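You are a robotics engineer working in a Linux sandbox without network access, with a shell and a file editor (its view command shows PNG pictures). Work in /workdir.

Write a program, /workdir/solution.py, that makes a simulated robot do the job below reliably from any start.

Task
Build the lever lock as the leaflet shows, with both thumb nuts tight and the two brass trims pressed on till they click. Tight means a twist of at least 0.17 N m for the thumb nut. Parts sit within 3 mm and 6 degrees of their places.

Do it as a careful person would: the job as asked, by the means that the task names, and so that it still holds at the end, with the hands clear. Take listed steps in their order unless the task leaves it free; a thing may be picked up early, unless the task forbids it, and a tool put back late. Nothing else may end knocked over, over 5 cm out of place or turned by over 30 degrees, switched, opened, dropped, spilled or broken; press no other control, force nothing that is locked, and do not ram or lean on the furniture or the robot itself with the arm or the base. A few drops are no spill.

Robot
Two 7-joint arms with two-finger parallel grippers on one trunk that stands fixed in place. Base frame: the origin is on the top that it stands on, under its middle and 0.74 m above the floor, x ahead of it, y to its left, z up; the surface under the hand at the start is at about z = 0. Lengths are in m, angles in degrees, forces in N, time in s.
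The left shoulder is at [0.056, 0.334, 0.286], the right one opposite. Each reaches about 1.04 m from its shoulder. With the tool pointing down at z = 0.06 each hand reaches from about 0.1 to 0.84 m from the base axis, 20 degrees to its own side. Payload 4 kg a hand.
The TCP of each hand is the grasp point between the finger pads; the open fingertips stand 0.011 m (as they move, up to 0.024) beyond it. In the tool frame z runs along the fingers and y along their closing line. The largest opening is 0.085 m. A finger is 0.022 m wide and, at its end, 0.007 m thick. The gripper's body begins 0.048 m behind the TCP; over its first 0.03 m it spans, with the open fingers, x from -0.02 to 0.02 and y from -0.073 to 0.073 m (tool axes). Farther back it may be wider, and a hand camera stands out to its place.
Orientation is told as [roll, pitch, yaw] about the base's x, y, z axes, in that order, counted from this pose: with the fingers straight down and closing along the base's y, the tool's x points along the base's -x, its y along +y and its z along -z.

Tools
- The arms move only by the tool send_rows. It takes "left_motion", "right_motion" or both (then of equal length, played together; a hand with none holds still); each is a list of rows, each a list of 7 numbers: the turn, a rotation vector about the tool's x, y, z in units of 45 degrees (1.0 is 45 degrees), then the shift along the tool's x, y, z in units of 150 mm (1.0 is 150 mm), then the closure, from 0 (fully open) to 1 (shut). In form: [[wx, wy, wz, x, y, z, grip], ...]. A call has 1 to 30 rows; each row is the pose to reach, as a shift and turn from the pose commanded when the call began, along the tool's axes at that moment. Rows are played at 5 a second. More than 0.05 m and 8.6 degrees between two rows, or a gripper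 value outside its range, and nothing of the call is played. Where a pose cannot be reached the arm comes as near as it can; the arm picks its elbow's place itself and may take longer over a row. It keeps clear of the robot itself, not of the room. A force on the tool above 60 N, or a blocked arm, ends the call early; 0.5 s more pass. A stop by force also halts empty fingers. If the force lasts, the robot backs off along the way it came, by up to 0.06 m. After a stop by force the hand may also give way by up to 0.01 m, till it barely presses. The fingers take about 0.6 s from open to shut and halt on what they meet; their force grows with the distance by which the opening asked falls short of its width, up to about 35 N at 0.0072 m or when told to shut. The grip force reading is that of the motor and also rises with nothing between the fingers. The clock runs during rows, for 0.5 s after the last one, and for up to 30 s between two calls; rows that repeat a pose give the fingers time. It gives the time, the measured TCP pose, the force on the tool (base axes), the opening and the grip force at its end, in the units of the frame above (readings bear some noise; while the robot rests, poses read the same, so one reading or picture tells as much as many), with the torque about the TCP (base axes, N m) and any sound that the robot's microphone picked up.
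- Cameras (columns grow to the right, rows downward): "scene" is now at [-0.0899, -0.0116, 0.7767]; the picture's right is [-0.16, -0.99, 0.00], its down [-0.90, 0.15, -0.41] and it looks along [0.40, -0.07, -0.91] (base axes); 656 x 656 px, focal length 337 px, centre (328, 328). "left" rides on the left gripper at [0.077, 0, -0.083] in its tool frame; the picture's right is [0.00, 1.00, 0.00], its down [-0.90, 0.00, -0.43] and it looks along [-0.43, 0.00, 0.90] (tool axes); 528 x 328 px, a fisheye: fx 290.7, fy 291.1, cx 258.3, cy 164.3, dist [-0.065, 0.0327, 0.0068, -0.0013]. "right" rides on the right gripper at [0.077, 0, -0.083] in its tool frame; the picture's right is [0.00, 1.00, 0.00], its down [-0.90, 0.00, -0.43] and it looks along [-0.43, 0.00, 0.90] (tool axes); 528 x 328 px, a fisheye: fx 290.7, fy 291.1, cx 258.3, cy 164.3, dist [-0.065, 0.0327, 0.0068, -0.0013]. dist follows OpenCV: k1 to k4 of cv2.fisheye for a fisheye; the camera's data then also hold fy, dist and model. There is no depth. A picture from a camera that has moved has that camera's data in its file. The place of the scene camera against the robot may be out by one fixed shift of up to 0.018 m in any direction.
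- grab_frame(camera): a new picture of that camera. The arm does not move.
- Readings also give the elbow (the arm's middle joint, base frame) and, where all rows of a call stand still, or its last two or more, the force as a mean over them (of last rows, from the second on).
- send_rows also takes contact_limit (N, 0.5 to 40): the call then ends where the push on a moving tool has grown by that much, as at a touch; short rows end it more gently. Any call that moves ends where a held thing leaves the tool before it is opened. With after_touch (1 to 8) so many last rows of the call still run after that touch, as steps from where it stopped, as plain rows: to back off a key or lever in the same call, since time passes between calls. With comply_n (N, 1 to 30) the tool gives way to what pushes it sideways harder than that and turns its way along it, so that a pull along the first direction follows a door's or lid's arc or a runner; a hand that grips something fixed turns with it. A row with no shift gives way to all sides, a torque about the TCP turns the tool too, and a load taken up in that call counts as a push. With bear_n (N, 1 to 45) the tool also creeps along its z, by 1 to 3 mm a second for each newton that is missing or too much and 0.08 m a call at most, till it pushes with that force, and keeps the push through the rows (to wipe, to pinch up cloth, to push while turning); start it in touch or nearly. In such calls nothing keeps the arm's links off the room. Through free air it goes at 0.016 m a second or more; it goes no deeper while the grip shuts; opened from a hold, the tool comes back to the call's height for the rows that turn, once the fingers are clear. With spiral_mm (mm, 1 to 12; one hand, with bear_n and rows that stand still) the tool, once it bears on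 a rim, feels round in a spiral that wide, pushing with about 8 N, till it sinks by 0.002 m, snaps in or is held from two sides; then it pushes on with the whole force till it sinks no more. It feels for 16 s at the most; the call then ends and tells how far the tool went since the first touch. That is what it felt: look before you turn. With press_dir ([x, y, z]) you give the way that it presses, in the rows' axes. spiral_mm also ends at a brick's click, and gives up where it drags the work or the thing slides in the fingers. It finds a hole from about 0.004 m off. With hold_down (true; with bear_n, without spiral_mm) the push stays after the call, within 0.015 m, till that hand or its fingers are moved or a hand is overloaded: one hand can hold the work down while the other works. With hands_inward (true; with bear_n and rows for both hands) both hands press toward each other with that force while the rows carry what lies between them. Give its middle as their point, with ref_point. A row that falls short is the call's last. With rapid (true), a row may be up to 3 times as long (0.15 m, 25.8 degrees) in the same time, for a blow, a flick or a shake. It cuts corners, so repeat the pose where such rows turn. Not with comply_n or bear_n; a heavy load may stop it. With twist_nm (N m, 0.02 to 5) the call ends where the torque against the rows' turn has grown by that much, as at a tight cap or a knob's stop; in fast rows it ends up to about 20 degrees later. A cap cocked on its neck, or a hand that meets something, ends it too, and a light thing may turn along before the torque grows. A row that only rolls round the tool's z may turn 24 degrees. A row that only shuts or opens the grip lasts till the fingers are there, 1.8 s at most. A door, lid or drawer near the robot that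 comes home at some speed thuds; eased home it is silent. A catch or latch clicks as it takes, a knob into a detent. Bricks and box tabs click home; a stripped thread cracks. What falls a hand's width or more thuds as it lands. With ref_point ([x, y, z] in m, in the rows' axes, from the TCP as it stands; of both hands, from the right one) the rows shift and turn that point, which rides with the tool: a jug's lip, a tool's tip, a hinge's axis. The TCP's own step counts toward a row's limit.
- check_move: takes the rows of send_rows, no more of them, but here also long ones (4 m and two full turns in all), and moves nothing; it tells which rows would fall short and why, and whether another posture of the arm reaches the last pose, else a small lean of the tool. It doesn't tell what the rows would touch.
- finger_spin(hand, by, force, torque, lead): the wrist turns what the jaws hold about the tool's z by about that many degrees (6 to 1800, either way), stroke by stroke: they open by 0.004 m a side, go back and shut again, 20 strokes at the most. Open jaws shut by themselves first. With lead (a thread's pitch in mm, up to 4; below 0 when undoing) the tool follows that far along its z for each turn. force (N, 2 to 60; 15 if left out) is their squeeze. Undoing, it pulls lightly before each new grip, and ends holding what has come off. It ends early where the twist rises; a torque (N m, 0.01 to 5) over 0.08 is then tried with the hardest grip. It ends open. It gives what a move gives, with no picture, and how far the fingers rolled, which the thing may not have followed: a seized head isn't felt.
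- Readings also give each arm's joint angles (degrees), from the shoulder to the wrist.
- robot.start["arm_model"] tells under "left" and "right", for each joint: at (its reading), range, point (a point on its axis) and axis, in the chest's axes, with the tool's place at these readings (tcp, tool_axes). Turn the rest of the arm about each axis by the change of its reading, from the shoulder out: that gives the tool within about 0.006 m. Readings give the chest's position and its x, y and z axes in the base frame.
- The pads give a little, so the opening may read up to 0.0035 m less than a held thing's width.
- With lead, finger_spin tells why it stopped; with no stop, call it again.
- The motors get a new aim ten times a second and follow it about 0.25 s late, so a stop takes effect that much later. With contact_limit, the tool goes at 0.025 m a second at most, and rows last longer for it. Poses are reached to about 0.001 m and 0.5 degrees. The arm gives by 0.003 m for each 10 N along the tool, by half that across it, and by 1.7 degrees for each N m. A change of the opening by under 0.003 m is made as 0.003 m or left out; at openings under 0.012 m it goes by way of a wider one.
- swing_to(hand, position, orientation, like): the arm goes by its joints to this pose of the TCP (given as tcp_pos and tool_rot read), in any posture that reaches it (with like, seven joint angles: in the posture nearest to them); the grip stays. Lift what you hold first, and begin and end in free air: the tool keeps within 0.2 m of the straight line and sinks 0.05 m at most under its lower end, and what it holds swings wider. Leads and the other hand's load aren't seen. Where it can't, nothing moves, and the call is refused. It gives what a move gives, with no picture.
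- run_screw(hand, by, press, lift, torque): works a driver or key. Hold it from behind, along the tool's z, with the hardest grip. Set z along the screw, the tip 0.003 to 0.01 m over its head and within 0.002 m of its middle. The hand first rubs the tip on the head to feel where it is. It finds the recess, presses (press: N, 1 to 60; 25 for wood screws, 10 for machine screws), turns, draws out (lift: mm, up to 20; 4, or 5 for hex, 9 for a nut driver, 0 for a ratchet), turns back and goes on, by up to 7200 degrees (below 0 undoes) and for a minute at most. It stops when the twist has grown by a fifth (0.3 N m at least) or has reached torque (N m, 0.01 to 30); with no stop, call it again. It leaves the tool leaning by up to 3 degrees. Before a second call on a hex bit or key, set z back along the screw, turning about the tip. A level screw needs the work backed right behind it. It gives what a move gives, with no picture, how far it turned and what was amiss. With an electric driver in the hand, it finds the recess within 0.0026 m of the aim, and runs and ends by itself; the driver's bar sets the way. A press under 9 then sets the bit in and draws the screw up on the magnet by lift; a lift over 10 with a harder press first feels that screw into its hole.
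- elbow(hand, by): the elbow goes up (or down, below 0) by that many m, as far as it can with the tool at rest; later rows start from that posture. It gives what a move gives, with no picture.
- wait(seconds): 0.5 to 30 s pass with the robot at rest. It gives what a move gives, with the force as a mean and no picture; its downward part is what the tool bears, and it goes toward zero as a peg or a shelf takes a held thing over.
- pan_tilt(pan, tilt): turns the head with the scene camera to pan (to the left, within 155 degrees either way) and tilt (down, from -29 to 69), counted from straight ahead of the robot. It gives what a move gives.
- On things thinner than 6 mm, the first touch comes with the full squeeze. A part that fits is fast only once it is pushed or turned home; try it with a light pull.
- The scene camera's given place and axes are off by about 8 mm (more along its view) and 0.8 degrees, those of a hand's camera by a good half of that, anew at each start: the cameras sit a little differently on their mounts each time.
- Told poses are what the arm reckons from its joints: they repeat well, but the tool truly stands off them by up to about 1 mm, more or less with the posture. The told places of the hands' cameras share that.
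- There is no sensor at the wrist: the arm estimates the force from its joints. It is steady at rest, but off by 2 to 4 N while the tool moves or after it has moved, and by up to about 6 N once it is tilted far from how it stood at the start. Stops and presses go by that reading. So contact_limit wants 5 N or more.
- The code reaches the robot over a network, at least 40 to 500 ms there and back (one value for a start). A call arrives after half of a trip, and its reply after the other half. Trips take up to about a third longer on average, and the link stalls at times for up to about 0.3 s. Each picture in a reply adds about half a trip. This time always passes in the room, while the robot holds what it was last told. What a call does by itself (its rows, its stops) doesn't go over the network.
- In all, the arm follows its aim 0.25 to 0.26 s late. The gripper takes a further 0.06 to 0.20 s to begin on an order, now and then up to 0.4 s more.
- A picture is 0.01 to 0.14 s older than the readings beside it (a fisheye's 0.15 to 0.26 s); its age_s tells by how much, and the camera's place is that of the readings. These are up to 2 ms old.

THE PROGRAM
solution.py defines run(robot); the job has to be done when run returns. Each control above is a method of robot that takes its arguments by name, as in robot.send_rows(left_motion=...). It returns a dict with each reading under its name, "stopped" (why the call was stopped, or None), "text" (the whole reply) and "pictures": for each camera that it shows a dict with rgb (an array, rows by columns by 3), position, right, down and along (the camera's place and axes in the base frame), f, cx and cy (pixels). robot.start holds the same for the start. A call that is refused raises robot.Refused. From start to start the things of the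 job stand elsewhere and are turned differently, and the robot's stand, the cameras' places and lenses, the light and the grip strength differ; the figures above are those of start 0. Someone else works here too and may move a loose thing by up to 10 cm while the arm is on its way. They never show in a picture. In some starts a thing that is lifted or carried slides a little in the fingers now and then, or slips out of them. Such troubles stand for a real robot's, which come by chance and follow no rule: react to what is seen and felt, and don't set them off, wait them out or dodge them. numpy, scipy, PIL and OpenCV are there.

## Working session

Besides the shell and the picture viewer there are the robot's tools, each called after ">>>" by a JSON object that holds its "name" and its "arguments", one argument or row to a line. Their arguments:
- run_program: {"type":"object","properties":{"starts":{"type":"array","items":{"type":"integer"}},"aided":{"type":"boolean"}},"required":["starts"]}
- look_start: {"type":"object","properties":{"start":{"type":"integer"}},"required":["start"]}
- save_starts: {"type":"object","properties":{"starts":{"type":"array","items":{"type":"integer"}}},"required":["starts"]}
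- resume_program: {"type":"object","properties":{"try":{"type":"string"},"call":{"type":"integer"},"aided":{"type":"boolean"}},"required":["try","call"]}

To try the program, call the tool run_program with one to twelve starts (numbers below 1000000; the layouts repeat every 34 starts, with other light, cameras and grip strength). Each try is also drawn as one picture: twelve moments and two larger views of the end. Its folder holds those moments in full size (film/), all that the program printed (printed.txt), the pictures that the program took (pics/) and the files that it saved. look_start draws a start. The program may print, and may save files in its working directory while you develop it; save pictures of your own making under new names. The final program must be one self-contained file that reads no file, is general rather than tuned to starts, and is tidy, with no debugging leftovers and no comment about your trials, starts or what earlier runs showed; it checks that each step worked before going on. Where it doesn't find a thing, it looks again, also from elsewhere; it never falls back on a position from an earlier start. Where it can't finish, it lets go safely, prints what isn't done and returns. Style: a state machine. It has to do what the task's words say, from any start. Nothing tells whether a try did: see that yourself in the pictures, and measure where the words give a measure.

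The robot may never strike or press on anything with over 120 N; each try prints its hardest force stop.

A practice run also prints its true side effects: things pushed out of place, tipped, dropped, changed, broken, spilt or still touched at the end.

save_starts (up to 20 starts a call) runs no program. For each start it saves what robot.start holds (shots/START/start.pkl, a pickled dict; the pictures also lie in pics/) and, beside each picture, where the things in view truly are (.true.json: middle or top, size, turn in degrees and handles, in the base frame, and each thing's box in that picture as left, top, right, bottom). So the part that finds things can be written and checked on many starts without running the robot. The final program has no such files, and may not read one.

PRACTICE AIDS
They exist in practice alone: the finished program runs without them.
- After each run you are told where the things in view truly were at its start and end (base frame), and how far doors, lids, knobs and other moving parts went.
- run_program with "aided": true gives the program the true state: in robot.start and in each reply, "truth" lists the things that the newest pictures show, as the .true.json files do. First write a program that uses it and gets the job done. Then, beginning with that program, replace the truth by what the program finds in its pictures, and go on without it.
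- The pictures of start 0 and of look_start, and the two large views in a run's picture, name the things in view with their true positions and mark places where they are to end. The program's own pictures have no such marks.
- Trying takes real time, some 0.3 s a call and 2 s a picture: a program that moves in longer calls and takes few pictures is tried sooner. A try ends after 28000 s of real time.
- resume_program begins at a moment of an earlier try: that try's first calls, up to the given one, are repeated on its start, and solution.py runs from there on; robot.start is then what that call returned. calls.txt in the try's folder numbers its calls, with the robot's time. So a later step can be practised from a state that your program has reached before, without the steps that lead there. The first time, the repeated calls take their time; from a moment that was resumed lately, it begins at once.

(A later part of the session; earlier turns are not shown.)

>>> {"name": "run_program", "arguments": {
  "starts": [453,487,467,450,451,454,443,448,449,459]
}}

```text
start 453: the program ran to its end; ended at 1506 s after 726 calls; force stops 0; side effects: none; picture: runs/035_start453/film.png
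truly, at the start (base frame, m): latch bolt middle [0.386, 0.122, 0.009], turned 61.0 degrees; latch spring middle [0.59, -0.358, 0.007], turned 103.0 degrees; latch follower middle [0.116, 0.008, 0.011], turned 77.0 degrees; snib slide middle [0.273, 0.139, 0.01], turned 140.0 degrees; dead bolt middle [0.391, 0.246, 0.012], turned -37.0 degrees; red lever plate middle [0.468, -0.102, 0.018], turned -87.0 degrees; blue lever plate middle [0.416, -0.199, 0.018], turned -87.0 degrees; yellow lever plate middle [0.464, -0.009, 0.018], turned -87.0 degrees; green lever plate middle [0.408, -0.011, 0.018], turned -87.0 degrees; purple lever plate middle [0.412, -0.105, 0.018], turned -87.0 degrees; key barrel middle [0.156, -0.131, 0.011], turned -20.0 degrees; spacer sleeve middle [0.44, -0.428, 0.013], turned -168.0 degrees; spacer sleeve middle [0.179, -0.173, 0.013], turned 89.0 degrees; clear lock plate middle [0.252, -0.365, 0.009], turned 130.0 degrees; spindle knob middle [0.226, -0.201, 0.034], turned -5.0 degrees; lever key middle [0.469, -0.293, 0.044], turned -92.0 degrees
truly, at the end (base frame, m): latch bolt middle [0.324, -0.078, 0.031], turned -90.0 degrees; latch spring middle [0.328, -0.16, 0.029], turned -90.0 degrees; latch follower middle [0.295, -0.136, 0.033], turned -90.0 degrees; snib slide middle [0.261, -0.185, 0.032], turned -90.0 degrees; dead bolt middle [0.285, -0.065, 0.034], turned -90.0 degrees; green lever plate middle [0.285, -0.083, 0.04], turned -90.0 degrees; purple lever plate middle [0.285, -0.083, 0.044], turned -90.0 degrees; key barrel middle [0.26, -0.088, 0.033], turned -91.0 degrees; spacer sleeve middle [0.253, -0.055, 0.035], turned -80.0 degrees; clear lock plate middle [0.293, -0.111, 0.056], turned -90.0 degrees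; spindle knob middle [0.285, -0.138, 0.059], turned 0.0 degrees; lever key middle [0.259, -0.087, 0.058], turned -90.0 degrees; thumb nut middle [0.305, -0.17, 0.058], turned -63.0 degrees; thumb nut middle [0.253, -0.054, 0.058], turned -69.0 degrees; knob rose middle [0.285, -0.139, 0.055], turned -130.0 degrees; keyhole shield middle [0.256, -0.088, 0.055], turned -88.0 degrees
The lock is built.

start 487: the program ran to its end; ended at 1450 s after 722 calls; force stops 1, the hardest at 60 N; side effects: none; picture: runs/035_start487/film.png
truly, at the start (base frame, m): latch bolt middle [0.386, 0.122, 0.009], turned 61.0 degrees; latch spring middle [0.59, -0.358, 0.007], turned 103.0 degrees; latch follower middle [0.116, 0.008, 0.011], turned 77.0 degrees; snib slide middle [0.273, 0.139, 0.01], turned 140.0 degrees; dead bolt middle [0.391, 0.246, 0.012], turned -37.0 degrees; red lever plate middle [0.468, -0.102, 0.018], turned -87.0 degrees; blue lever plate middle [0.416, -0.199, 0.018], turned -87.0 degrees; yellow lever plate middle [0.464, -0.009, 0.018], turned -87.0 degrees; green lever plate middle [0.408, -0.011, 0.018], turned -87.0 degrees; purple lever plate middle [0.412, -0.105, 0.018], turned -87.0 degrees; key barrel middle [0.156, -0.131, 0.011], turned -20.0 degrees; spacer sleeve middle [0.44, -0.428, 0.013], turned -168.0 degrees; spacer sleeve middle [0.179, -0.173, 0.013], turned 89.0 degrees; clear lock plate middle [0.252, -0.365, 0.009], turned 130.0 degrees; spindle knob middle [0.226, -0.201, 0.034], turned -5.0 degrees; lever key middle [0.469, -0.293, 0.044], turned -92.0 degrees
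truly, at the end (base frame, m): latch bolt middle [0.324, -0.078, 0.031], turned -90.0 degrees; latch spring middle [0.328, -0.161, 0.029], turned -90.0 degrees; latch follower middle [0.295, -0.136, 0.033], turned -90.0 degrees; snib slide middle [0.261, -0.185, 0.032], turned -90.0 degrees; dead bolt middle [0.285, -0.065, 0.034], turned -90.0 degrees; green lever plate middle [0.285, -0.083, 0.04], turned -90.0 degrees; purple lever plate middle [0.285, -0.083, 0.044], turned -90.0 degrees; key barrel middle [0.26, -0.088, 0.033], turned -90.0 degrees; spacer sleeve middle [0.253, -0.054, 0.035], turned -88.0 degrees; clear lock plate middle [0.293, -0.111, 0.056], turned -90.0 degrees; spindle knob middle [0.284, -0.139, 0.059], turned 0.0 degrees; lever key middle [0.259, -0.088, 0.058], turned -90.0 degrees; thumb nut middle [0.305, -0.17, 0.058], turned -74.0 degrees; thumb nut middle [0.253, -0.054, 0.058], turned -61.0 degrees; knob rose middle [0.285, -0.139, 0.055], turned -116.0 degrees; keyhole shield middle [0.255, -0.089, 0.055], turned -89.0 degrees
The lock is built.

start 467: the program ran to its end; ended at 1654 s after 757 calls; force stops 0; side effects: none; picture: runs/035_start467/film.png
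truly, at the start (base frame, m): latch bolt middle [0.172, 0.238, 0.009], turned 176.0 degrees; latch spring middle [0.225, -0.255, 0.007], turned 126.0 degrees; latch follower middle [0.377, 0.189, 0.011], turned -157.0 degrees; snib slide middle [0.194, -0.004, 0.01], turned 127.0 degrees; dead bolt middle [0.11, -0.004, 0.012], turned -160.0 degrees; red lever plate middle [0.477, -0.099, 0.018], turned -93.0 degrees; blue lever plate middle [0.416, -0.19, 0.018], turned -93.0 degrees; yellow lever plate middle [0.482, -0.005, 0.018], turned -93.0 degrees; green lever plate middle [0.426, -0.003, 0.018], turned -93.0 degrees; purple lever plate middle [0.421, -0.096, 0.018], turned -93.0 degrees; key barrel middle [0.159, -0.101, 0.011], turned 86.0 degrees; spacer sleeve middle [0.296, -0.266, 0.013], turned -114.0 degrees; spacer sleeve middle [0.527, -0.421, 0.013], turned -180.0 degrees; clear lock plate middle [0.248, -0.381, 0.009], turned -80.0 degrees; spindle knob middle [0.576, -0.421, 0.034], turned 40.0 degrees; lever key middle [0.464, -0.313, 0.044], turned -82.0 degrees
truly, at the end (base frame, m): latch bolt middle [0.324, -0.077, 0.031], turned -90.0 degrees; latch spring middle [0.328, -0.16, 0.029], turned 90.0 degrees; latch follower middle [0.294, -0.135, 0.033], turned -91.0 degrees; snib slide middle [0.261, -0.185, 0.032], turned -91.0 degrees; dead bolt middle [0.285, -0.064, 0.034], turned -91.0 degrees; red lever plate middle [0.285, -0.083, 0.028], turned -91.0 degrees; blue lever plate middle [0.286, -0.083, 0.032], turned -90.0 degrees; yellow lever plate middle [0.285, -0.083, 0.036], turned -90.0 degrees; green lever plate middle [0.285, -0.083, 0.04], turned -90.0 degrees; purple lever plate middle [0.285, -0.083, 0.044], turned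 -90.0 degrees; key barrel middle [0.26, -0.088, 0.033], turned -90.0 degrees; spacer sleeve middle [0.305, -0.17, 0.035], turned -141.0 degrees; spacer sleeve middle [0.253, -0.054, 0.035], turned -114.0 degrees; clear lock plate middle [0.293, -0.109, 0.056], turned -90.0 degrees; spindle knob middle [0.285, -0.138, 0.059], turned 89.0 degrees; lever key middle [0.26, -0.087, 0.058], turned -90.0 degrees
key barrel: it does not go into its place
The lock is built.

start 450: the program ran to its end; ended at 1622 s after 788 calls; force stops 0; side effects: none; picture: runs/035_start450/film.png
truly, at the start (base frame, m): latch bolt middle [0.22, 0.523, 0.009], turned -175.0 degrees; latch spring middle [0.386, 0.359, 0.007], turned -79.0 degrees; latch follower middle [0.339, 0.461, 0.011], turned 19.0 degrees; snib slide middle [0.263, 0.446, 0.01], turned -177.0 degrees; dead bolt middle [0.39, 0.557, 0.012], turned -84.0 degrees; red lever plate middle [0.491, 0.279, 0.018], turned -91.0 degrees; blue lever plate middle [0.434, 0.185, 0.018], turned -91.0 degrees; yellow lever plate middle [0.492, 0.373, 0.018], turned -91.0 degrees; green lever plate middle [0.436, 0.373, 0.018], turned -91.0 degrees; purple lever plate middle [0.435, 0.279, 0.018], turned -91.0 degrees; key barrel middle [0.437, 0.455, 0.011], turned -69.0 degrees; spacer sleeve middle [0.45, -0.06, 0.013], turned 148.0 degrees; spacer sleeve middle [0.309, -0.052, 0.013], turned 174.0 degrees; clear lock plate middle [0.176, 0.007, 0.009], turned -12.0 degrees; spindle knob middle [0.293, 0.159, 0.034], turned -46.0 degrees; lever key middle [0.471, 0.075, 0.044], turned -89.0 degrees
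truly, at the end (base frame, m): latch bolt middle [0.325, 0.322, 0.031], turned -90.0 degrees; latch spring middle [0.328, 0.24, 0.029], turned -90.0 degrees; latch follower middle [0.295, 0.265, 0.033], turned -90.0 degrees; snib slide middle [0.261, 0.215, 0.032], turned -90.0 degrees; dead bolt middle [0.286, 0.335, 0.034], turned -90.0 degrees; red lever plate middle [0.285, 0.317, 0.028], turned -90.0 degrees; green lever plate middle [0.286, 0.318, 0.04], turned -92.0 degrees; purple lever plate middle [0.286, 0.318, 0.044], turned -92.0 degrees; key barrel middle [0.259, 0.312, 0.033], turned -90.0 degrees; spacer sleeve middle [0.305, 0.229, 0.035], turned -150.0 degrees; spacer sleeve middle [0.253, 0.346, 0.035], turned -108.0 degrees; clear lock plate middle [0.294, 0.29, 0.056], turned -90.0 degrees; spindle knob middle [0.285, 0.262, 0.059], turned -90.0 degrees; lever key middle [0.259, 0.312, 0.058], turned -89.0 degrees; thumb nut middle [0.305, 0.23, 0.058], turned -135.0 degrees; thumb nut middle [0.253, 0.346, 0.058], turned -98.0 degrees
clear plate: it has turned in the right hand
clear plate: it slipped out of the right hand
clear plate: the fingers met something beside it
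The lock is built.

start 451: the program ran to its end; ended at 1599 s after 742 calls; force stops 0; side effects: none; picture: runs/035_start451/film.png
truly, at the start (base frame, m): latch bolt middle [0.125, 0.114, 0.009], turned -12.0 degrees; latch spring middle [0.426, 0.216, 0.007], turned 0.0 degrees; latch follower middle [0.565, -0.097, 0.011], turned 152.0 degrees; snib slide middle [0.284, -0.12, 0.01], turned -29.0 degrees; dead bolt middle [0.211, -0.019, 0.012], turned -65.0 degrees; red lever plate middle [0.389, 0.176, 0.018], turned -1.0 degrees; blue lever plate middle [0.482, 0.119, 0.018], turned -1.0 degrees; yellow lever plate middle [0.295, 0.178, 0.018], turned -1.0 degrees; green lever plate middle [0.294, 0.122, 0.018], turned -1.0 degrees; purple lever plate middle [0.388, 0.12, 0.018], turned -1.0 degrees; key barrel middle [0.418, -0.125, 0.011], turned -61.0 degrees; spacer sleeve middle [0.714, 0.211, 0.013], turned 75.0 degrees; spacer sleeve middle [0.558, 0.018, 0.013], turned -164.0 degrees; clear lock plate middle [0.699, -0.132, 0.009], turned -170.0 degrees; spindle knob middle [0.679, 0.023, 0.034], turned -160.0 degrees; lever key middle [0.588, 0.176, 0.044], turned 9.0 degrees
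truly, at the end (base frame, m): latch bolt middle [0.378, 0.025, 0.031], turned 0.0 degrees; latch spring middle [0.46, 0.028, 0.029], turned 0.0 degrees; latch follower middle [0.436, -0.006, 0.033], turned -1.0 degrees; snib slide middle [0.485, -0.039, 0.032], turned 0.0 degrees; dead bolt middle [0.365, -0.015, 0.034], turned 0.0 degrees; purple lever plate middle [0.383, -0.015, 0.044], turned 0.0 degrees; key barrel middle [0.389, -0.041, 0.033], turned 0.0 degrees; spacer sleeve middle [0.47, 0.005, 0.035], turned 94.0 degrees; clear lock plate middle [0.411, -0.007, 0.056], turned 0.0 degrees; spindle knob middle [0.438, -0.016, 0.059], turned 0.0 degrees; lever key middle [0.389, -0.042, 0.058], turned 2.0 degrees; thumb nut middle [0.47, 0.005, 0.058], turned 79.0 degrees; thumb nut middle [0.354, -0.047, 0.058], turned 92.0 degrees; knob rose middle [0.439, -0.015, 0.055], turned -155.0 degrees; keyhole shield middle [0.389, -0.045, 0.055], turned -2.0 degrees; lever board middle [0.388, 0.148, 0.008], turned -1.0 degrees
The lock is built.

start 454: the program ran to its end; ended at 3675 s after 2081 calls; force stops 0; side effects: none; picture: runs/035_start454/film.png
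truly, at the start (base frame, m): latch bolt middle [0.142, 0.069, 0.009], turned -87.0 degrees; latch spring middle [0.693, 0.225, 0.007], turned -147.0 degrees; latch follower middle [0.041, -0.114, 0.011], turned 103.0 degrees; snib slide middle [0.206, -0.094, 0.01], turned -116.0 degrees; dead bolt middle [0.279, -0.087, 0.012], turned 73.0 degrees; red lever plate middle [0.383, 0.177, 0.018], turned 10.0 degrees; blue lever plate middle [0.485, 0.138, 0.018], turned 10.0 degrees; yellow lever plate middle [0.29, 0.161, 0.018], turned 10.0 degrees; green lever plate middle [0.3, 0.106, 0.018], turned 10.0 degrees; purple lever plate middle [0.392, 0.122, 0.018], turned 10.0 degrees; key barrel middle [0.295, -0.205, 0.011], turned 133.0 degrees; spacer sleeve middle [0.733, 0.04, 0.013], turned -13.0 degrees; spacer sleeve middle [0.372, -0.1, 0.013], turned -154.0 degrees; clear lock plate middle [0.632, -0.105, 0.009], turned 99.0 degrees; spindle knob middle [0.75, 0.194, 0.034], turned -155.0 degrees; lever key middle [0.598, 0.163, 0.044], turned -1.0 degrees
truly, at the end (base frame, m): latch bolt middle [0.378, 0.024, 0.031], turned 1.0 degrees; latch spring middle [0.46, 0.028, 0.029], turned 180.0 degrees; latch follower middle [0.439, -0.008, 0.038], turned -23.0 degrees; snib slide middle [0.485, -0.039, 0.032], turned 0.0 degrees; dead bolt middle [0.364, -0.015, 0.034], turned 0.0 degrees; green lever plate middle [0.383, -0.015, 0.04], turned 0.0 degrees; purple lever plate middle [0.383, -0.015, 0.044], turned 0.0 degrees; key barrel middle [0.388, -0.041, 0.033], turned 0.0 degrees; spacer sleeve middle [0.471, 0.005, 0.035], turned -173.0 degrees; clear lock plate middle [0.41, -0.008, 0.056], turned 0.0 degrees; spindle knob middle [0.415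, -0.006, 0.075], turned 38.0 degrees; lever key middle [0.388, -0.042, 0.058], turned 0.0 degrees; thumb nut middle [0.47, 0.005, 0.058], turned 152.0 degrees; thumb nut middle [0.354, -0.047, 0.058], turned -137.0 degrees; knob rose middle [0.438, -0.015, 0.056], turned 172.0 degrees; keyhole shield middle [0.388, -0.046, 0.056], turned -2.0 degrees
dead bolt: it slipped out of the right hand
thumb nut: it slipped out of the left hand
thumb nut: it slipped out of the right hand
knob: it does not go into its place
knob: it does not go into its place
knob: it does not go into its place
knob: it does not go into its place
knob: it does not go into its place
knob: it does not go into its place
knob: it does not go into its place
knob: it does not go into its place
knob: it does not go into its place
knob: it does not go into its place
knob: it does not go into its place
knob: too many tries to get over troubles
Not done: knob

start 443: the program ran to its end; ended at 2166 s after 964 calls; force stops 0; side effects: none; picture: runs/035_start443/film.png
truly, at the start (base frame, m): latch bolt middle [0.373, 0.278, 0.009], turned -77.0 degrees; latch spring middle [0.478, -0.271, 0.007], turned 39.0 degrees; latch follower middle [0.372, 0.147, 0.011], turned 44.0 degrees; snib slide middle [0.44, 0.078, 0.01], turned 136.0 degrees; dead bolt middle [0.258, 0.071, 0.012], turned 2.0 degrees; red lever plate middle [0.478, -0.112, 0.018], turned -93.0 degrees; blue lever plate middle [0.417, -0.203, 0.018], turned -93.0 degrees; yellow lever plate middle [0.483, -0.018, 0.018], turned -93.0 degrees; green lever plate middle [0.427, -0.015, 0.018], turned -93.0 degrees; purple lever plate middle [0.422, -0.109, 0.018], turned -93.0 degrees; key barrel middle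 [0.579, 0.149, 0.011], turned 150.0 degrees; spacer sleeve middle [0.464, -0.433, 0.013], turned -54.0 degrees; spacer sleeve middle [0.513, -0.338, 0.013], turned -130.0 degrees; clear lock plate middle [0.254, -0.378, 0.009], turned 109.0 degrees; spindle knob middle [0.552, -0.416, 0.034], turned 6.0 degrees; lever key middle [0.471, -0.315, 0.044], turned -90.0 degrees
truly, at the end (base frame, m): latch bolt middle [0.324, -0.077, 0.031], turned -90.0 degrees; latch spring middle [0.328, -0.161, 0.029], turned 89.0 degrees; latch follower middle [0.295, -0.135, 0.033], turned -90.0 degrees; snib slide middle [0.261, -0.185, 0.032], turned -90.0 degrees; dead bolt middle [0.285, -0.065, 0.034], turned -90.0 degrees; green lever plate middle [0.285, -0.083, 0.04], turned -90.0 degrees; purple lever plate middle [0.285, -0.083, 0.044], turned -90.0 degrees; key barrel middle [0.259, -0.089, 0.033], turned -89.0 degrees; spacer sleeve middle [0.253, -0.054, 0.035], turned 11.0 degrees; spacer sleeve middle [0.305, -0.17, 0.035], turned -13.0 degrees; clear lock plate middle [0.292, -0.11, 0.056], turned -90.0 degrees; spindle knob middle [0.285, -0.138, 0.059], turned 90.0 degrees; lever key middle [0.258, -0.089, 0.058], turned -89.0 degrees; thumb nut middle [0.305, -0.17, 0.058], turned 86.0 degrees; thumb nut middle [0.253, -0.054, 0.058], turned 24.0 degrees; knob rose middle [0.284, -0.138, 0.055], turned -14.0 degrees
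follower: it does not go into its place
thumb nut: it did not run down tight
thumb nut: it did not run down tight
thumb nut: it did not run down tight
thumb nut: it did not run down tight
The lock is built.

start 448: the program ran to its end; ended at 1490 s after 754 calls; force stops 0; side effects: none; picture: runs/035_start448/film.png
truly, at the start (base frame, m): latch bolt middle [0.317, 0.114, 0.009], turned -136.0 degrees; latch spring middle [0.355, -0.352, 0.007], turned -131.0 degrees; latch follower middle [0.116, 0.233, 0.011], turned 59.0 degrees; snib slide middle [0.277, 0.015, 0.01], turned 146.0 degrees; dead bolt middle [0.103, 0.171, 0.012], turned -4.0 degrees; red lever plate middle [0.484, -0.112, 0.018], turned -94.0 degrees; blue lever plate middle [0.421, -0.202, 0.018], turned -94.0 degrees; yellow lever plate middle [0.492, -0.018, 0.018], turned -94.0 degrees; green lever plate middle [0.436, -0.014, 0.018], turned -94.0 degrees; purple lever plate middle [0.428, -0.108, 0.018], turned -94.0 degrees; key barrel middle [0.222, 0.11, 0.011], turned -39.0 degrees; spacer sleeve middle [0.173, -0.122, 0.013], turned 64.0 degrees; spacer sleeve middle [0.362, -0.236, 0.013], turned -58.0 degrees; clear lock plate middle [0.216, -0.391, 0.009], turned -126.0 degrees; spindle knob middle [0.458, -0.48, 0.034], turned -22.0 degrees; lever key middle [0.471, -0.315, 0.044], turned -90.0 degrees
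truly, at the end (base frame, m): latch bolt middle [0.324, -0.077, 0.031], turned -90.0 degrees; latch spring middle [0.328, -0.161, 0.029], turned -90.0 degrees; latch follower middle [0.294, -0.135, 0.033], turned -90.0 degrees; snib slide middle [0.261, -0.185, 0.032], turned -89.0 degrees; dead bolt middle [0.285, -0.065, 0.034], turned -90.0 degrees; red lever plate middle [0.285, -0.083, 0.028], turned -90.0 degrees; blue lever plate middle [0.285, -0.083, 0.032], turned -90.0 degrees; yellow lever plate middle [0.285, -0.083, 0.036], turned -90.0 degrees; green lever plate middle [0.285, -0.083, 0.04], turned -90.0 degrees; purple lever plate middle [0.285, -0.083, 0.044], turned -90.0 degrees; key barrel middle [0.259, -0.088, 0.033], turned -90.0 degrees; spacer sleeve middle [0.305, -0.171, 0.035], turned 44.0 degrees; spacer sleeve middle [0.253, -0.054, 0.035], turned -65.0 degrees; clear lock plate middle [0.293, -0.11, 0.056], turned -90.0 degrees; spindle knob middle [0.284, -0.138, 0.059], turned 0.0 degrees; lever key middle [0.257, -0.088, 0.058], turned -90.0 degrees
snib: the fingers did not close on it
follower: the fingers met something beside it
yellow lever: it slipped out of the left hand
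The lock is built.

start 449: the program ran to its end; ended at 1663 s after 720 calls; force stops 0; side effects: none; picture: runs/035_start449/film.png
truly, at the start (base frame, m): latch bolt middle [0.307, 0.772, 0.009], turned -74.0 degrees; latch spring middle [0.564, 0.135, 0.007], turned 144.0 degrees; latch follower middle [0.408, 0.625, 0.011], turned -178.0 degrees; snib slide middle [0.163, 0.389, 0.01], turned -61.0 degrees; dead bolt middle [0.195, 0.526, 0.012], turned -137.0 degrees; red lever plate middle [0.471, 0.386, 0.018], turned -87.0 degrees; blue lever plate middle [0.42, 0.289, 0.018], turned -87.0 degrees; yellow lever plate middle [0.466, 0.48, 0.018], turned -87.0 degrees; green lever plate middle [0.41, 0.477, 0.018], turned -87.0 degrees; purple lever plate middle [0.415, 0.383, 0.018], turned -87.0 degrees; key barrel middle [0.359, 0.576, 0.011], turned 107.0 degrees; spacer sleeve middle [0.423, 0.078, 0.013], turned 139.0 degrees; spacer sleeve middle [0.463, 0.069, 0.013], turned -142.0 degrees; clear lock plate middle [0.206, 0.192, 0.009], turned 82.0 degrees; spindle knob middle [0.337, 0.202, 0.034], turned 95.0 degrees; lever key middle [0.475, 0.194, 0.044], turned -92.0 degrees
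truly, at the end (base frame, m): latch bolt middle [0.324, 0.422, 0.031], turned -90.0 degrees; latch spring middle [0.329, 0.34, 0.029], turned -90.0 degrees; latch follower middle [0.294, 0.364, 0.033], turned -88.0 degrees; snib slide middle [0.262, 0.315, 0.032], turned -91.0 degrees; dead bolt middle [0.285, 0.436, 0.034], turned -90.0 degrees; green lever plate middle [0.285, 0.417, 0.04], turned -90.0 degrees; purple lever plate middle [0.286, 0.417, 0.044], turned -90.0 degrees; key barrel middle [0.259, 0.411, 0.033], turned -90.0 degrees; spacer sleeve middle [0.306, 0.33, 0.035], turned 93.0 degrees; spacer sleeve middle [0.253, 0.446, 0.035], turned -153.0 degrees; clear lock plate middle [0.293, 0.389, 0.056], turned -90.0 degrees; spindle knob middle [0.285, 0.361, 0.059], turned 90.0 degrees; lever key middle [0.26, 0.411, 0.058], turned -89.0 degrees; thumb nut middle [0.253, 0.446, 0.058], turned -88.0 degrees; thumb nut middle [0.305, 0.33, 0.058], turned 8.0 degrees; knob rose middle [0.285, 0.361, 0.055], turned 88.0 degrees
blue lever: it slipped out of the left hand
The lock is built.

start 459: the program ran to its end; ended at 1598 s after 760 calls; force stops 0; side effects: none; picture: runs/035_start459/film.png
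truly, at the start (base frame, m): latch bolt middle [0.097, 0.645, 0.009], turned 160.0 degrees; latch spring middle [0.186, 0.308, 0.007], turned 70.0 degrees; latch follower middle [0.38, 0.671, 0.011], turned 100.0 degrees; snib slide middle [0.254, 0.568, 0.01], turned -91.0 degrees; dead bolt middle [0.365, 0.606, 0.012], turned 162.0 degrees; red lever plate middle [0.491, 0.393, 0.018], turned -90.0 degrees; blue lever plate middle [0.435, 0.299, 0.018], turned -90.0 degrees; yellow lever plate middle [0.49, 0.487, 0.018], turned -90.0 degrees; green lever plate middle [0.434, 0.487, 0.018], turned -90.0 degrees; purple lever plate middle [0.435, 0.393, 0.018], turned -90.0 degrees; key barrel middle [0.22, 0.521, 0.011], turned -155.0 degrees; spacer sleeve middle [0.381, 0.204, 0.013], turned -147.0 degrees; spacer sleeve middle [0.249, 0.268, 0.013], turned -122.0 degrees; clear lock plate middle [0.223, 0.125, 0.009], turned 104.0 degrees; spindle knob middle [0.335, 0.262, 0.034], turned 173.0 degrees; lever key middle [0.476, 0.122, 0.044], turned -101.0 degrees
truly, at the end (base frame, m): latch bolt middle [0.324, 0.423, 0.031], turned -90.0 degrees; latch spring middle [0.328, 0.34, 0.029], turned 90.0 degrees; latch follower middle [0.294, 0.365, 0.033], turned -89.0 degrees; snib slide middle [0.261, 0.315, 0.032], turned -90.0 degrees; dead bolt middle [0.286, 0.436, 0.034], turned -90.0 degrees; yellow lever plate middle [0.286, 0.417, 0.036], turned -90.0 degrees; green lever plate middle [0.285, 0.417, 0.04], turned -90.0 degrees; purple lever plate middle [0.285, 0.417, 0.044], turned -90.0 degrees; key barrel middle [0.259, 0.412, 0.033], turned -91.0 degrees; spacer sleeve middle [0.253, 0.446, 0.035], turned -152.0 degrees; spacer sleeve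 middle [0.305, 0.329, 0.035], turned -94.0 degrees; clear lock plate middle [0.293, 0.389, 0.056], turned -90.0 degrees; spindle knob middle [0.285, 0.362, 0.059], turned 180.0 degrees; lever key middle [0.259, 0.412, 0.058], turned -90.0 degrees; thumb nut middle [0.253, 0.446, 0.058], turned 60.0 degrees; thumb nut middle [0.305, 0.33, 0.058], turned 4.0 degrees
purple lever: it slipped out of the left hand
The lock is built.
```

```bash
cd /workdir && ls runs | tail -15 && wc -l src/*.py
```

```text
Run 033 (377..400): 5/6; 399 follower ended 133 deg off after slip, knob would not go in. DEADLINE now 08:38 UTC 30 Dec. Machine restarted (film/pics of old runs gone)
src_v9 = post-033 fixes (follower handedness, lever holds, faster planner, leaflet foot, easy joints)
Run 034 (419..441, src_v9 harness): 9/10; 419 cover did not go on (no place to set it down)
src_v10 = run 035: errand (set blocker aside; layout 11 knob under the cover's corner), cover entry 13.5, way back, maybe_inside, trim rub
034_start437
034_start438
034_start439
034_start440
034_start441
035_start443
035_start448
035_start449
035_start450
035_start451
035_start453
035_start454
035_start459
035_start467
035_start487
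   298 src/10_geometry.py
   103 src/20_shapes.py
   195 src/25_parts.py
   320 src/30_pictures.py
   504 src/40_finding.py
   299 src/50_limb.py
   237 src/60_arm.py
    63 src/65_views.py
   302 src/70_planning.py
   546 src/80_job.py
  2867 total
```

```bash
cd /workdir && cat l.sh && W=200 ./l.sh 035_454 "plan follower" 90
```

```text
#!/bin/bash
# l.sh RUN_START [from pattern] [n lines] : condensed log
d=$(ls -d /workdir/runs/${1%_*}*_start${1#*_} | tail -1)
grep -v -e '>>' -e ' ~' -e ' cpu ' $d/log.txt | awk '/ scan /{n++; if(n>3) next} !/ scan /{n=0} {print}' | grep -m1 -A${3:-400} -e "${2:-.}" | cut -c1-${W:-170}
100 210s plan follower left 1.77 True 5.00 5.00 1.30 0.47 21.80 0.00
105 218s close look 0.85 [-0.02 0.85 0.00] [-0.00 -0.00 -0.61] 0
108 225s down [0.18 -0.04 0.25] 31.80 31.30
109 226s closed 22.40 21.80 [1.70 -1.00 -0.30]
126 250s held [0.78 0.34 0.37 0.35]
126 250s align 0.71 [-0.45 -0.26 -0.18] held [0.00 0.02 -0.37] [-0.01 -0.25 0.34]
129 258s insert [0.47 -0.74 2.05] [1.30 -1.20 -0.70]
131 259s held [0.36 0.32 0.31 0.31]
131 259s align 0.70 [-0.49 0.01 0.07] held [-0.52 0.06 -0.23] [0.00 -0.16 -0.51]
134 266s insert [0.37 -1.03 1.32] [0.00 1.50 5.00]
140 273s sits 0.86 [0.44 -1.02 0.02] [0.10 0.09 0.11]
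140 273s plan dead bolt right 2.99 True 0.00 0.00 0.07 0.12 28 0.00
145 284s close look 0.76 [-0.60 -0.47 -0.00] [0.00 -0.00 0.03] 0
148 291s down [0.09 0.04 -0.20] 38 37.70
149 293s closed 27.90 28 [-1.00 0.00 1.80]
151 296s !! send_rows stopped in row 5 (right hand): the held thing left the tool; the commanded pose is now the measured one []
151 296s TROUBLE carry it slipped out of the right hand
160 308s identify [0.56 0.85]
160 308s examined 0.85 [276.17 -92.11 12.35] [-1.81 -5.05 -0.24] 0.00 [119.61 72.82]
160 308s plan dead bolt right 2.99 True 0.00 0.00 0.07 0.92 28 0.00
164 319s close look 0.79 [0.29 -0.17 -0.00] [0.00 -0.00 0.43] 2
167 326s down [-0.05 -0.05 -0.45] 38 38.40
168 327s closed 27.90 28 [-2.20 -0.50 1.60]
178 340s held [0.86 0.65 0.60 0.59]
178 340s align 0.61 [-0.44 -0.47 -0.18] held [-0.39 -0.20 0.46] [-0.25 0.04 0.42]
180 348s insert [-0.29 0.17 -0.57] [-1.80 -1.10 2.10]
186 355s sits 1.42 [-0.68 -0.24 -0.82] [-0.25 -0.73 -0.27]
186 355s plan red lever left 1.61 True 0.00 0.00 0.09 0.12 26 0.00
189 362s close look 0.79 [-0.65 -0.65 0.00] [-0.00 0.00 0.67] 0
192 368s down [0.39 0.52 -0.18] 36 35.70
193 370s closed 25.80 26 [0.90 0.70 -0.70]
204 385s held [1.04 0.81 0.80 0.75]
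204 385s align 0.52 [-0.04 -0.26 -0.06] held [-0.14 -0.01 0.45] [0.06 -0.43 0.47]
206 391s insert [-0.31 0.10 -1.70] [0.80 0.00 -0.70]
212 398s sits 1.55 [0.30 -0.09 -0.44] [0.09 -0.31 -0.02]
212 398s plan blue lever left 1.61 True 0.00 0.00 0.09 0.92 26 0.00
216 404s close look 0.81 [-1.23 -0.82 0.00] [0.00 0.00 0.84] 0
219 410s down [0.21 -0.04 0.02] 36 36.40
220 411s closed 25.80 26 [0.40 -0.10 -0.60]
229 421s held [1.07 0.81 0.82 0.75]
229 421s align 0.52 [-0.48 -0.32 0.02] held [0.33 -0.03 -0.40] [0.01 -0.47 0.12]
231 427s insert [0.35 0.03 -1.77] [0.00 0.80 -0.10]
237 434s sits 1.60 [0.18 0.01 -0.23] [-0.03 -0.32 -0.17]
237 434s plan yellow lever right 1.72 True 0.00 0.00 0.20 0.11 26 0.00
243 445s close look 0.87 [0.70 0.13 -0.00] [-0.00 0.00 -0.15] 0
246 451s down [-0.13 -0.11 -0.47] 36 35.70
247 452s closed 25.80 26 [0.20 -0.70 0.00]
256 462s held [1.07 0.83 0.82 0.75]
256 462s align 0.51 [-0.31 -0.31 -0.09] held [-0.00 -0.24 0.19] [0.13 -0.66 0.67]
258 467s insert [-0.25 0.15 -1.75] [0.70 0.20 1.10]
264 474s sits 1.59 [-0.22 0.12 -0.33] [0.05 -0.10 0.30]
264 474s plan green lever right 1.65 True 0.00 0.00 0.13 0.11 26 0.00
268 480s close look 0.82 [-0.01 0.13 0.00] [-0.00 0.00 0.20] 0
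271 486s down [-0.33 -0.09 0.03] 36 35.70
272 487s closed 25.80 26 [-0.20 -0.80 0.10]
280 496s held [1.13 0.88 0.86 0.84]
280 496s align 0.52 [-0.09 -0.03 0.10] held [0.60 0.12 -0.54] [-0.02 -0.51 -0.09]
282 501s insert [0.18 -0.12 -1.78] [-0.50 -1.10 -0.70]
288 508s sits 1.77 [-0.04 0.13 -0.05] [0.08 0.05 -0.50]
288 508s plan purple lever right 1.63 True 0.00 0.00 0.11 0.11 26 0.00
293 516s close look 0.79 [0.01 0.35 -0.00] [-0.00 0.00 0.09] 0
296 522s down [-0.07 -0.03 -0.07] 36 36.40
297 523s closed 25.80 26 [-0.90 1.30 0.00]
305 532s held [0.96 0.77 0.80 0.74]
305 532s align 0.52 [-0.12 -0.12 0.26] held [-0.10 0.01 0.08] [0.05 -0.31 0.20]
307 537s insert [-0.58 0.33 -1.07] [-0.50 -0.60 -0.30]
313 544s sits 1.34 [-0.24 0.23 -0.25] [-0.05 -0.21 0.18]
313 544s plan sleeve right 1.30 True 0.00 0.00 0.10 0.00 14.30 0.00
317 554s close look 0.59 [-0.05 -0.37 0.00] [0.00 0.00 0.36] 0
320 560s down [-0.38 -0.06 0.34] 24.30 24.80
321 562s closed 15.00 14.30 [-0.90 0.40 -0.10]
328 571s held [0.88 0.65 0.62 0.61]
328 571s align 0.49 [-0.25 -0.45 0.36] held [0.24 0.04 -0.33] [0.14 0.45 -0.32]
330 579s insert [0.09 0.13 -1.25] [-1.20 0.50 1.40]
336 586s sits 1.36 [0.49 0.73 0.20] [-0.17 -0.32 0.01]
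336 586s plan sleeve left 2.07 True 10.00 10.00 0.86 1.21 14.30 0.00
339 594s close look 0.85 [-1.23 0.04 0.00] [-0.00 -0.00 3.40] 0
342 600s down [0.28 0.18 -0.32] 24.30 24.50
343 602s closed 15.30 14.30 [0.90 0.10 0.50]
360 628s held [0.83 0.54 0.47 0.50]
360 628s align 0.57 [-0.08 -0.32 0.06] held [0.44 -0.08 0.13] [0.13 -0.10 0.43]
362 636s insert [0.15 0.03 -2.01] [1.80 0.00 -0.60]
368 643s sits 1.52 [0.19 0.10 0.32] [0.17 0.07 -0.53]
368 643s plan key barrel left 1.26 True 0.00 0.00 0.36 0.90 17.80 0.00
373 662s close look 0.68 [0.55 -0.71 -0.00] [0.00 -0.00 28.59] 0
373 662s plan key barrel left 1.32 True 0.00 0.00 0.42 0.90 17.80 0.00
377 668s close look 0.73 [-0.25 0.06 0.00] [-0.00 -0.00 0.70] 1
380 675s down [0.12 0.08 -0.11] 27.80 27.50
381 676s closed 16.70 17.80 [0.50 1.20 0.20]
394 696s held [0.97 0.72 0.71 0.68]
394 696s align 0.72 [-0.24 -0.13 -0.06] held [0.39 0.05 -0.31] [0.04 -0.09 -0.08]
```

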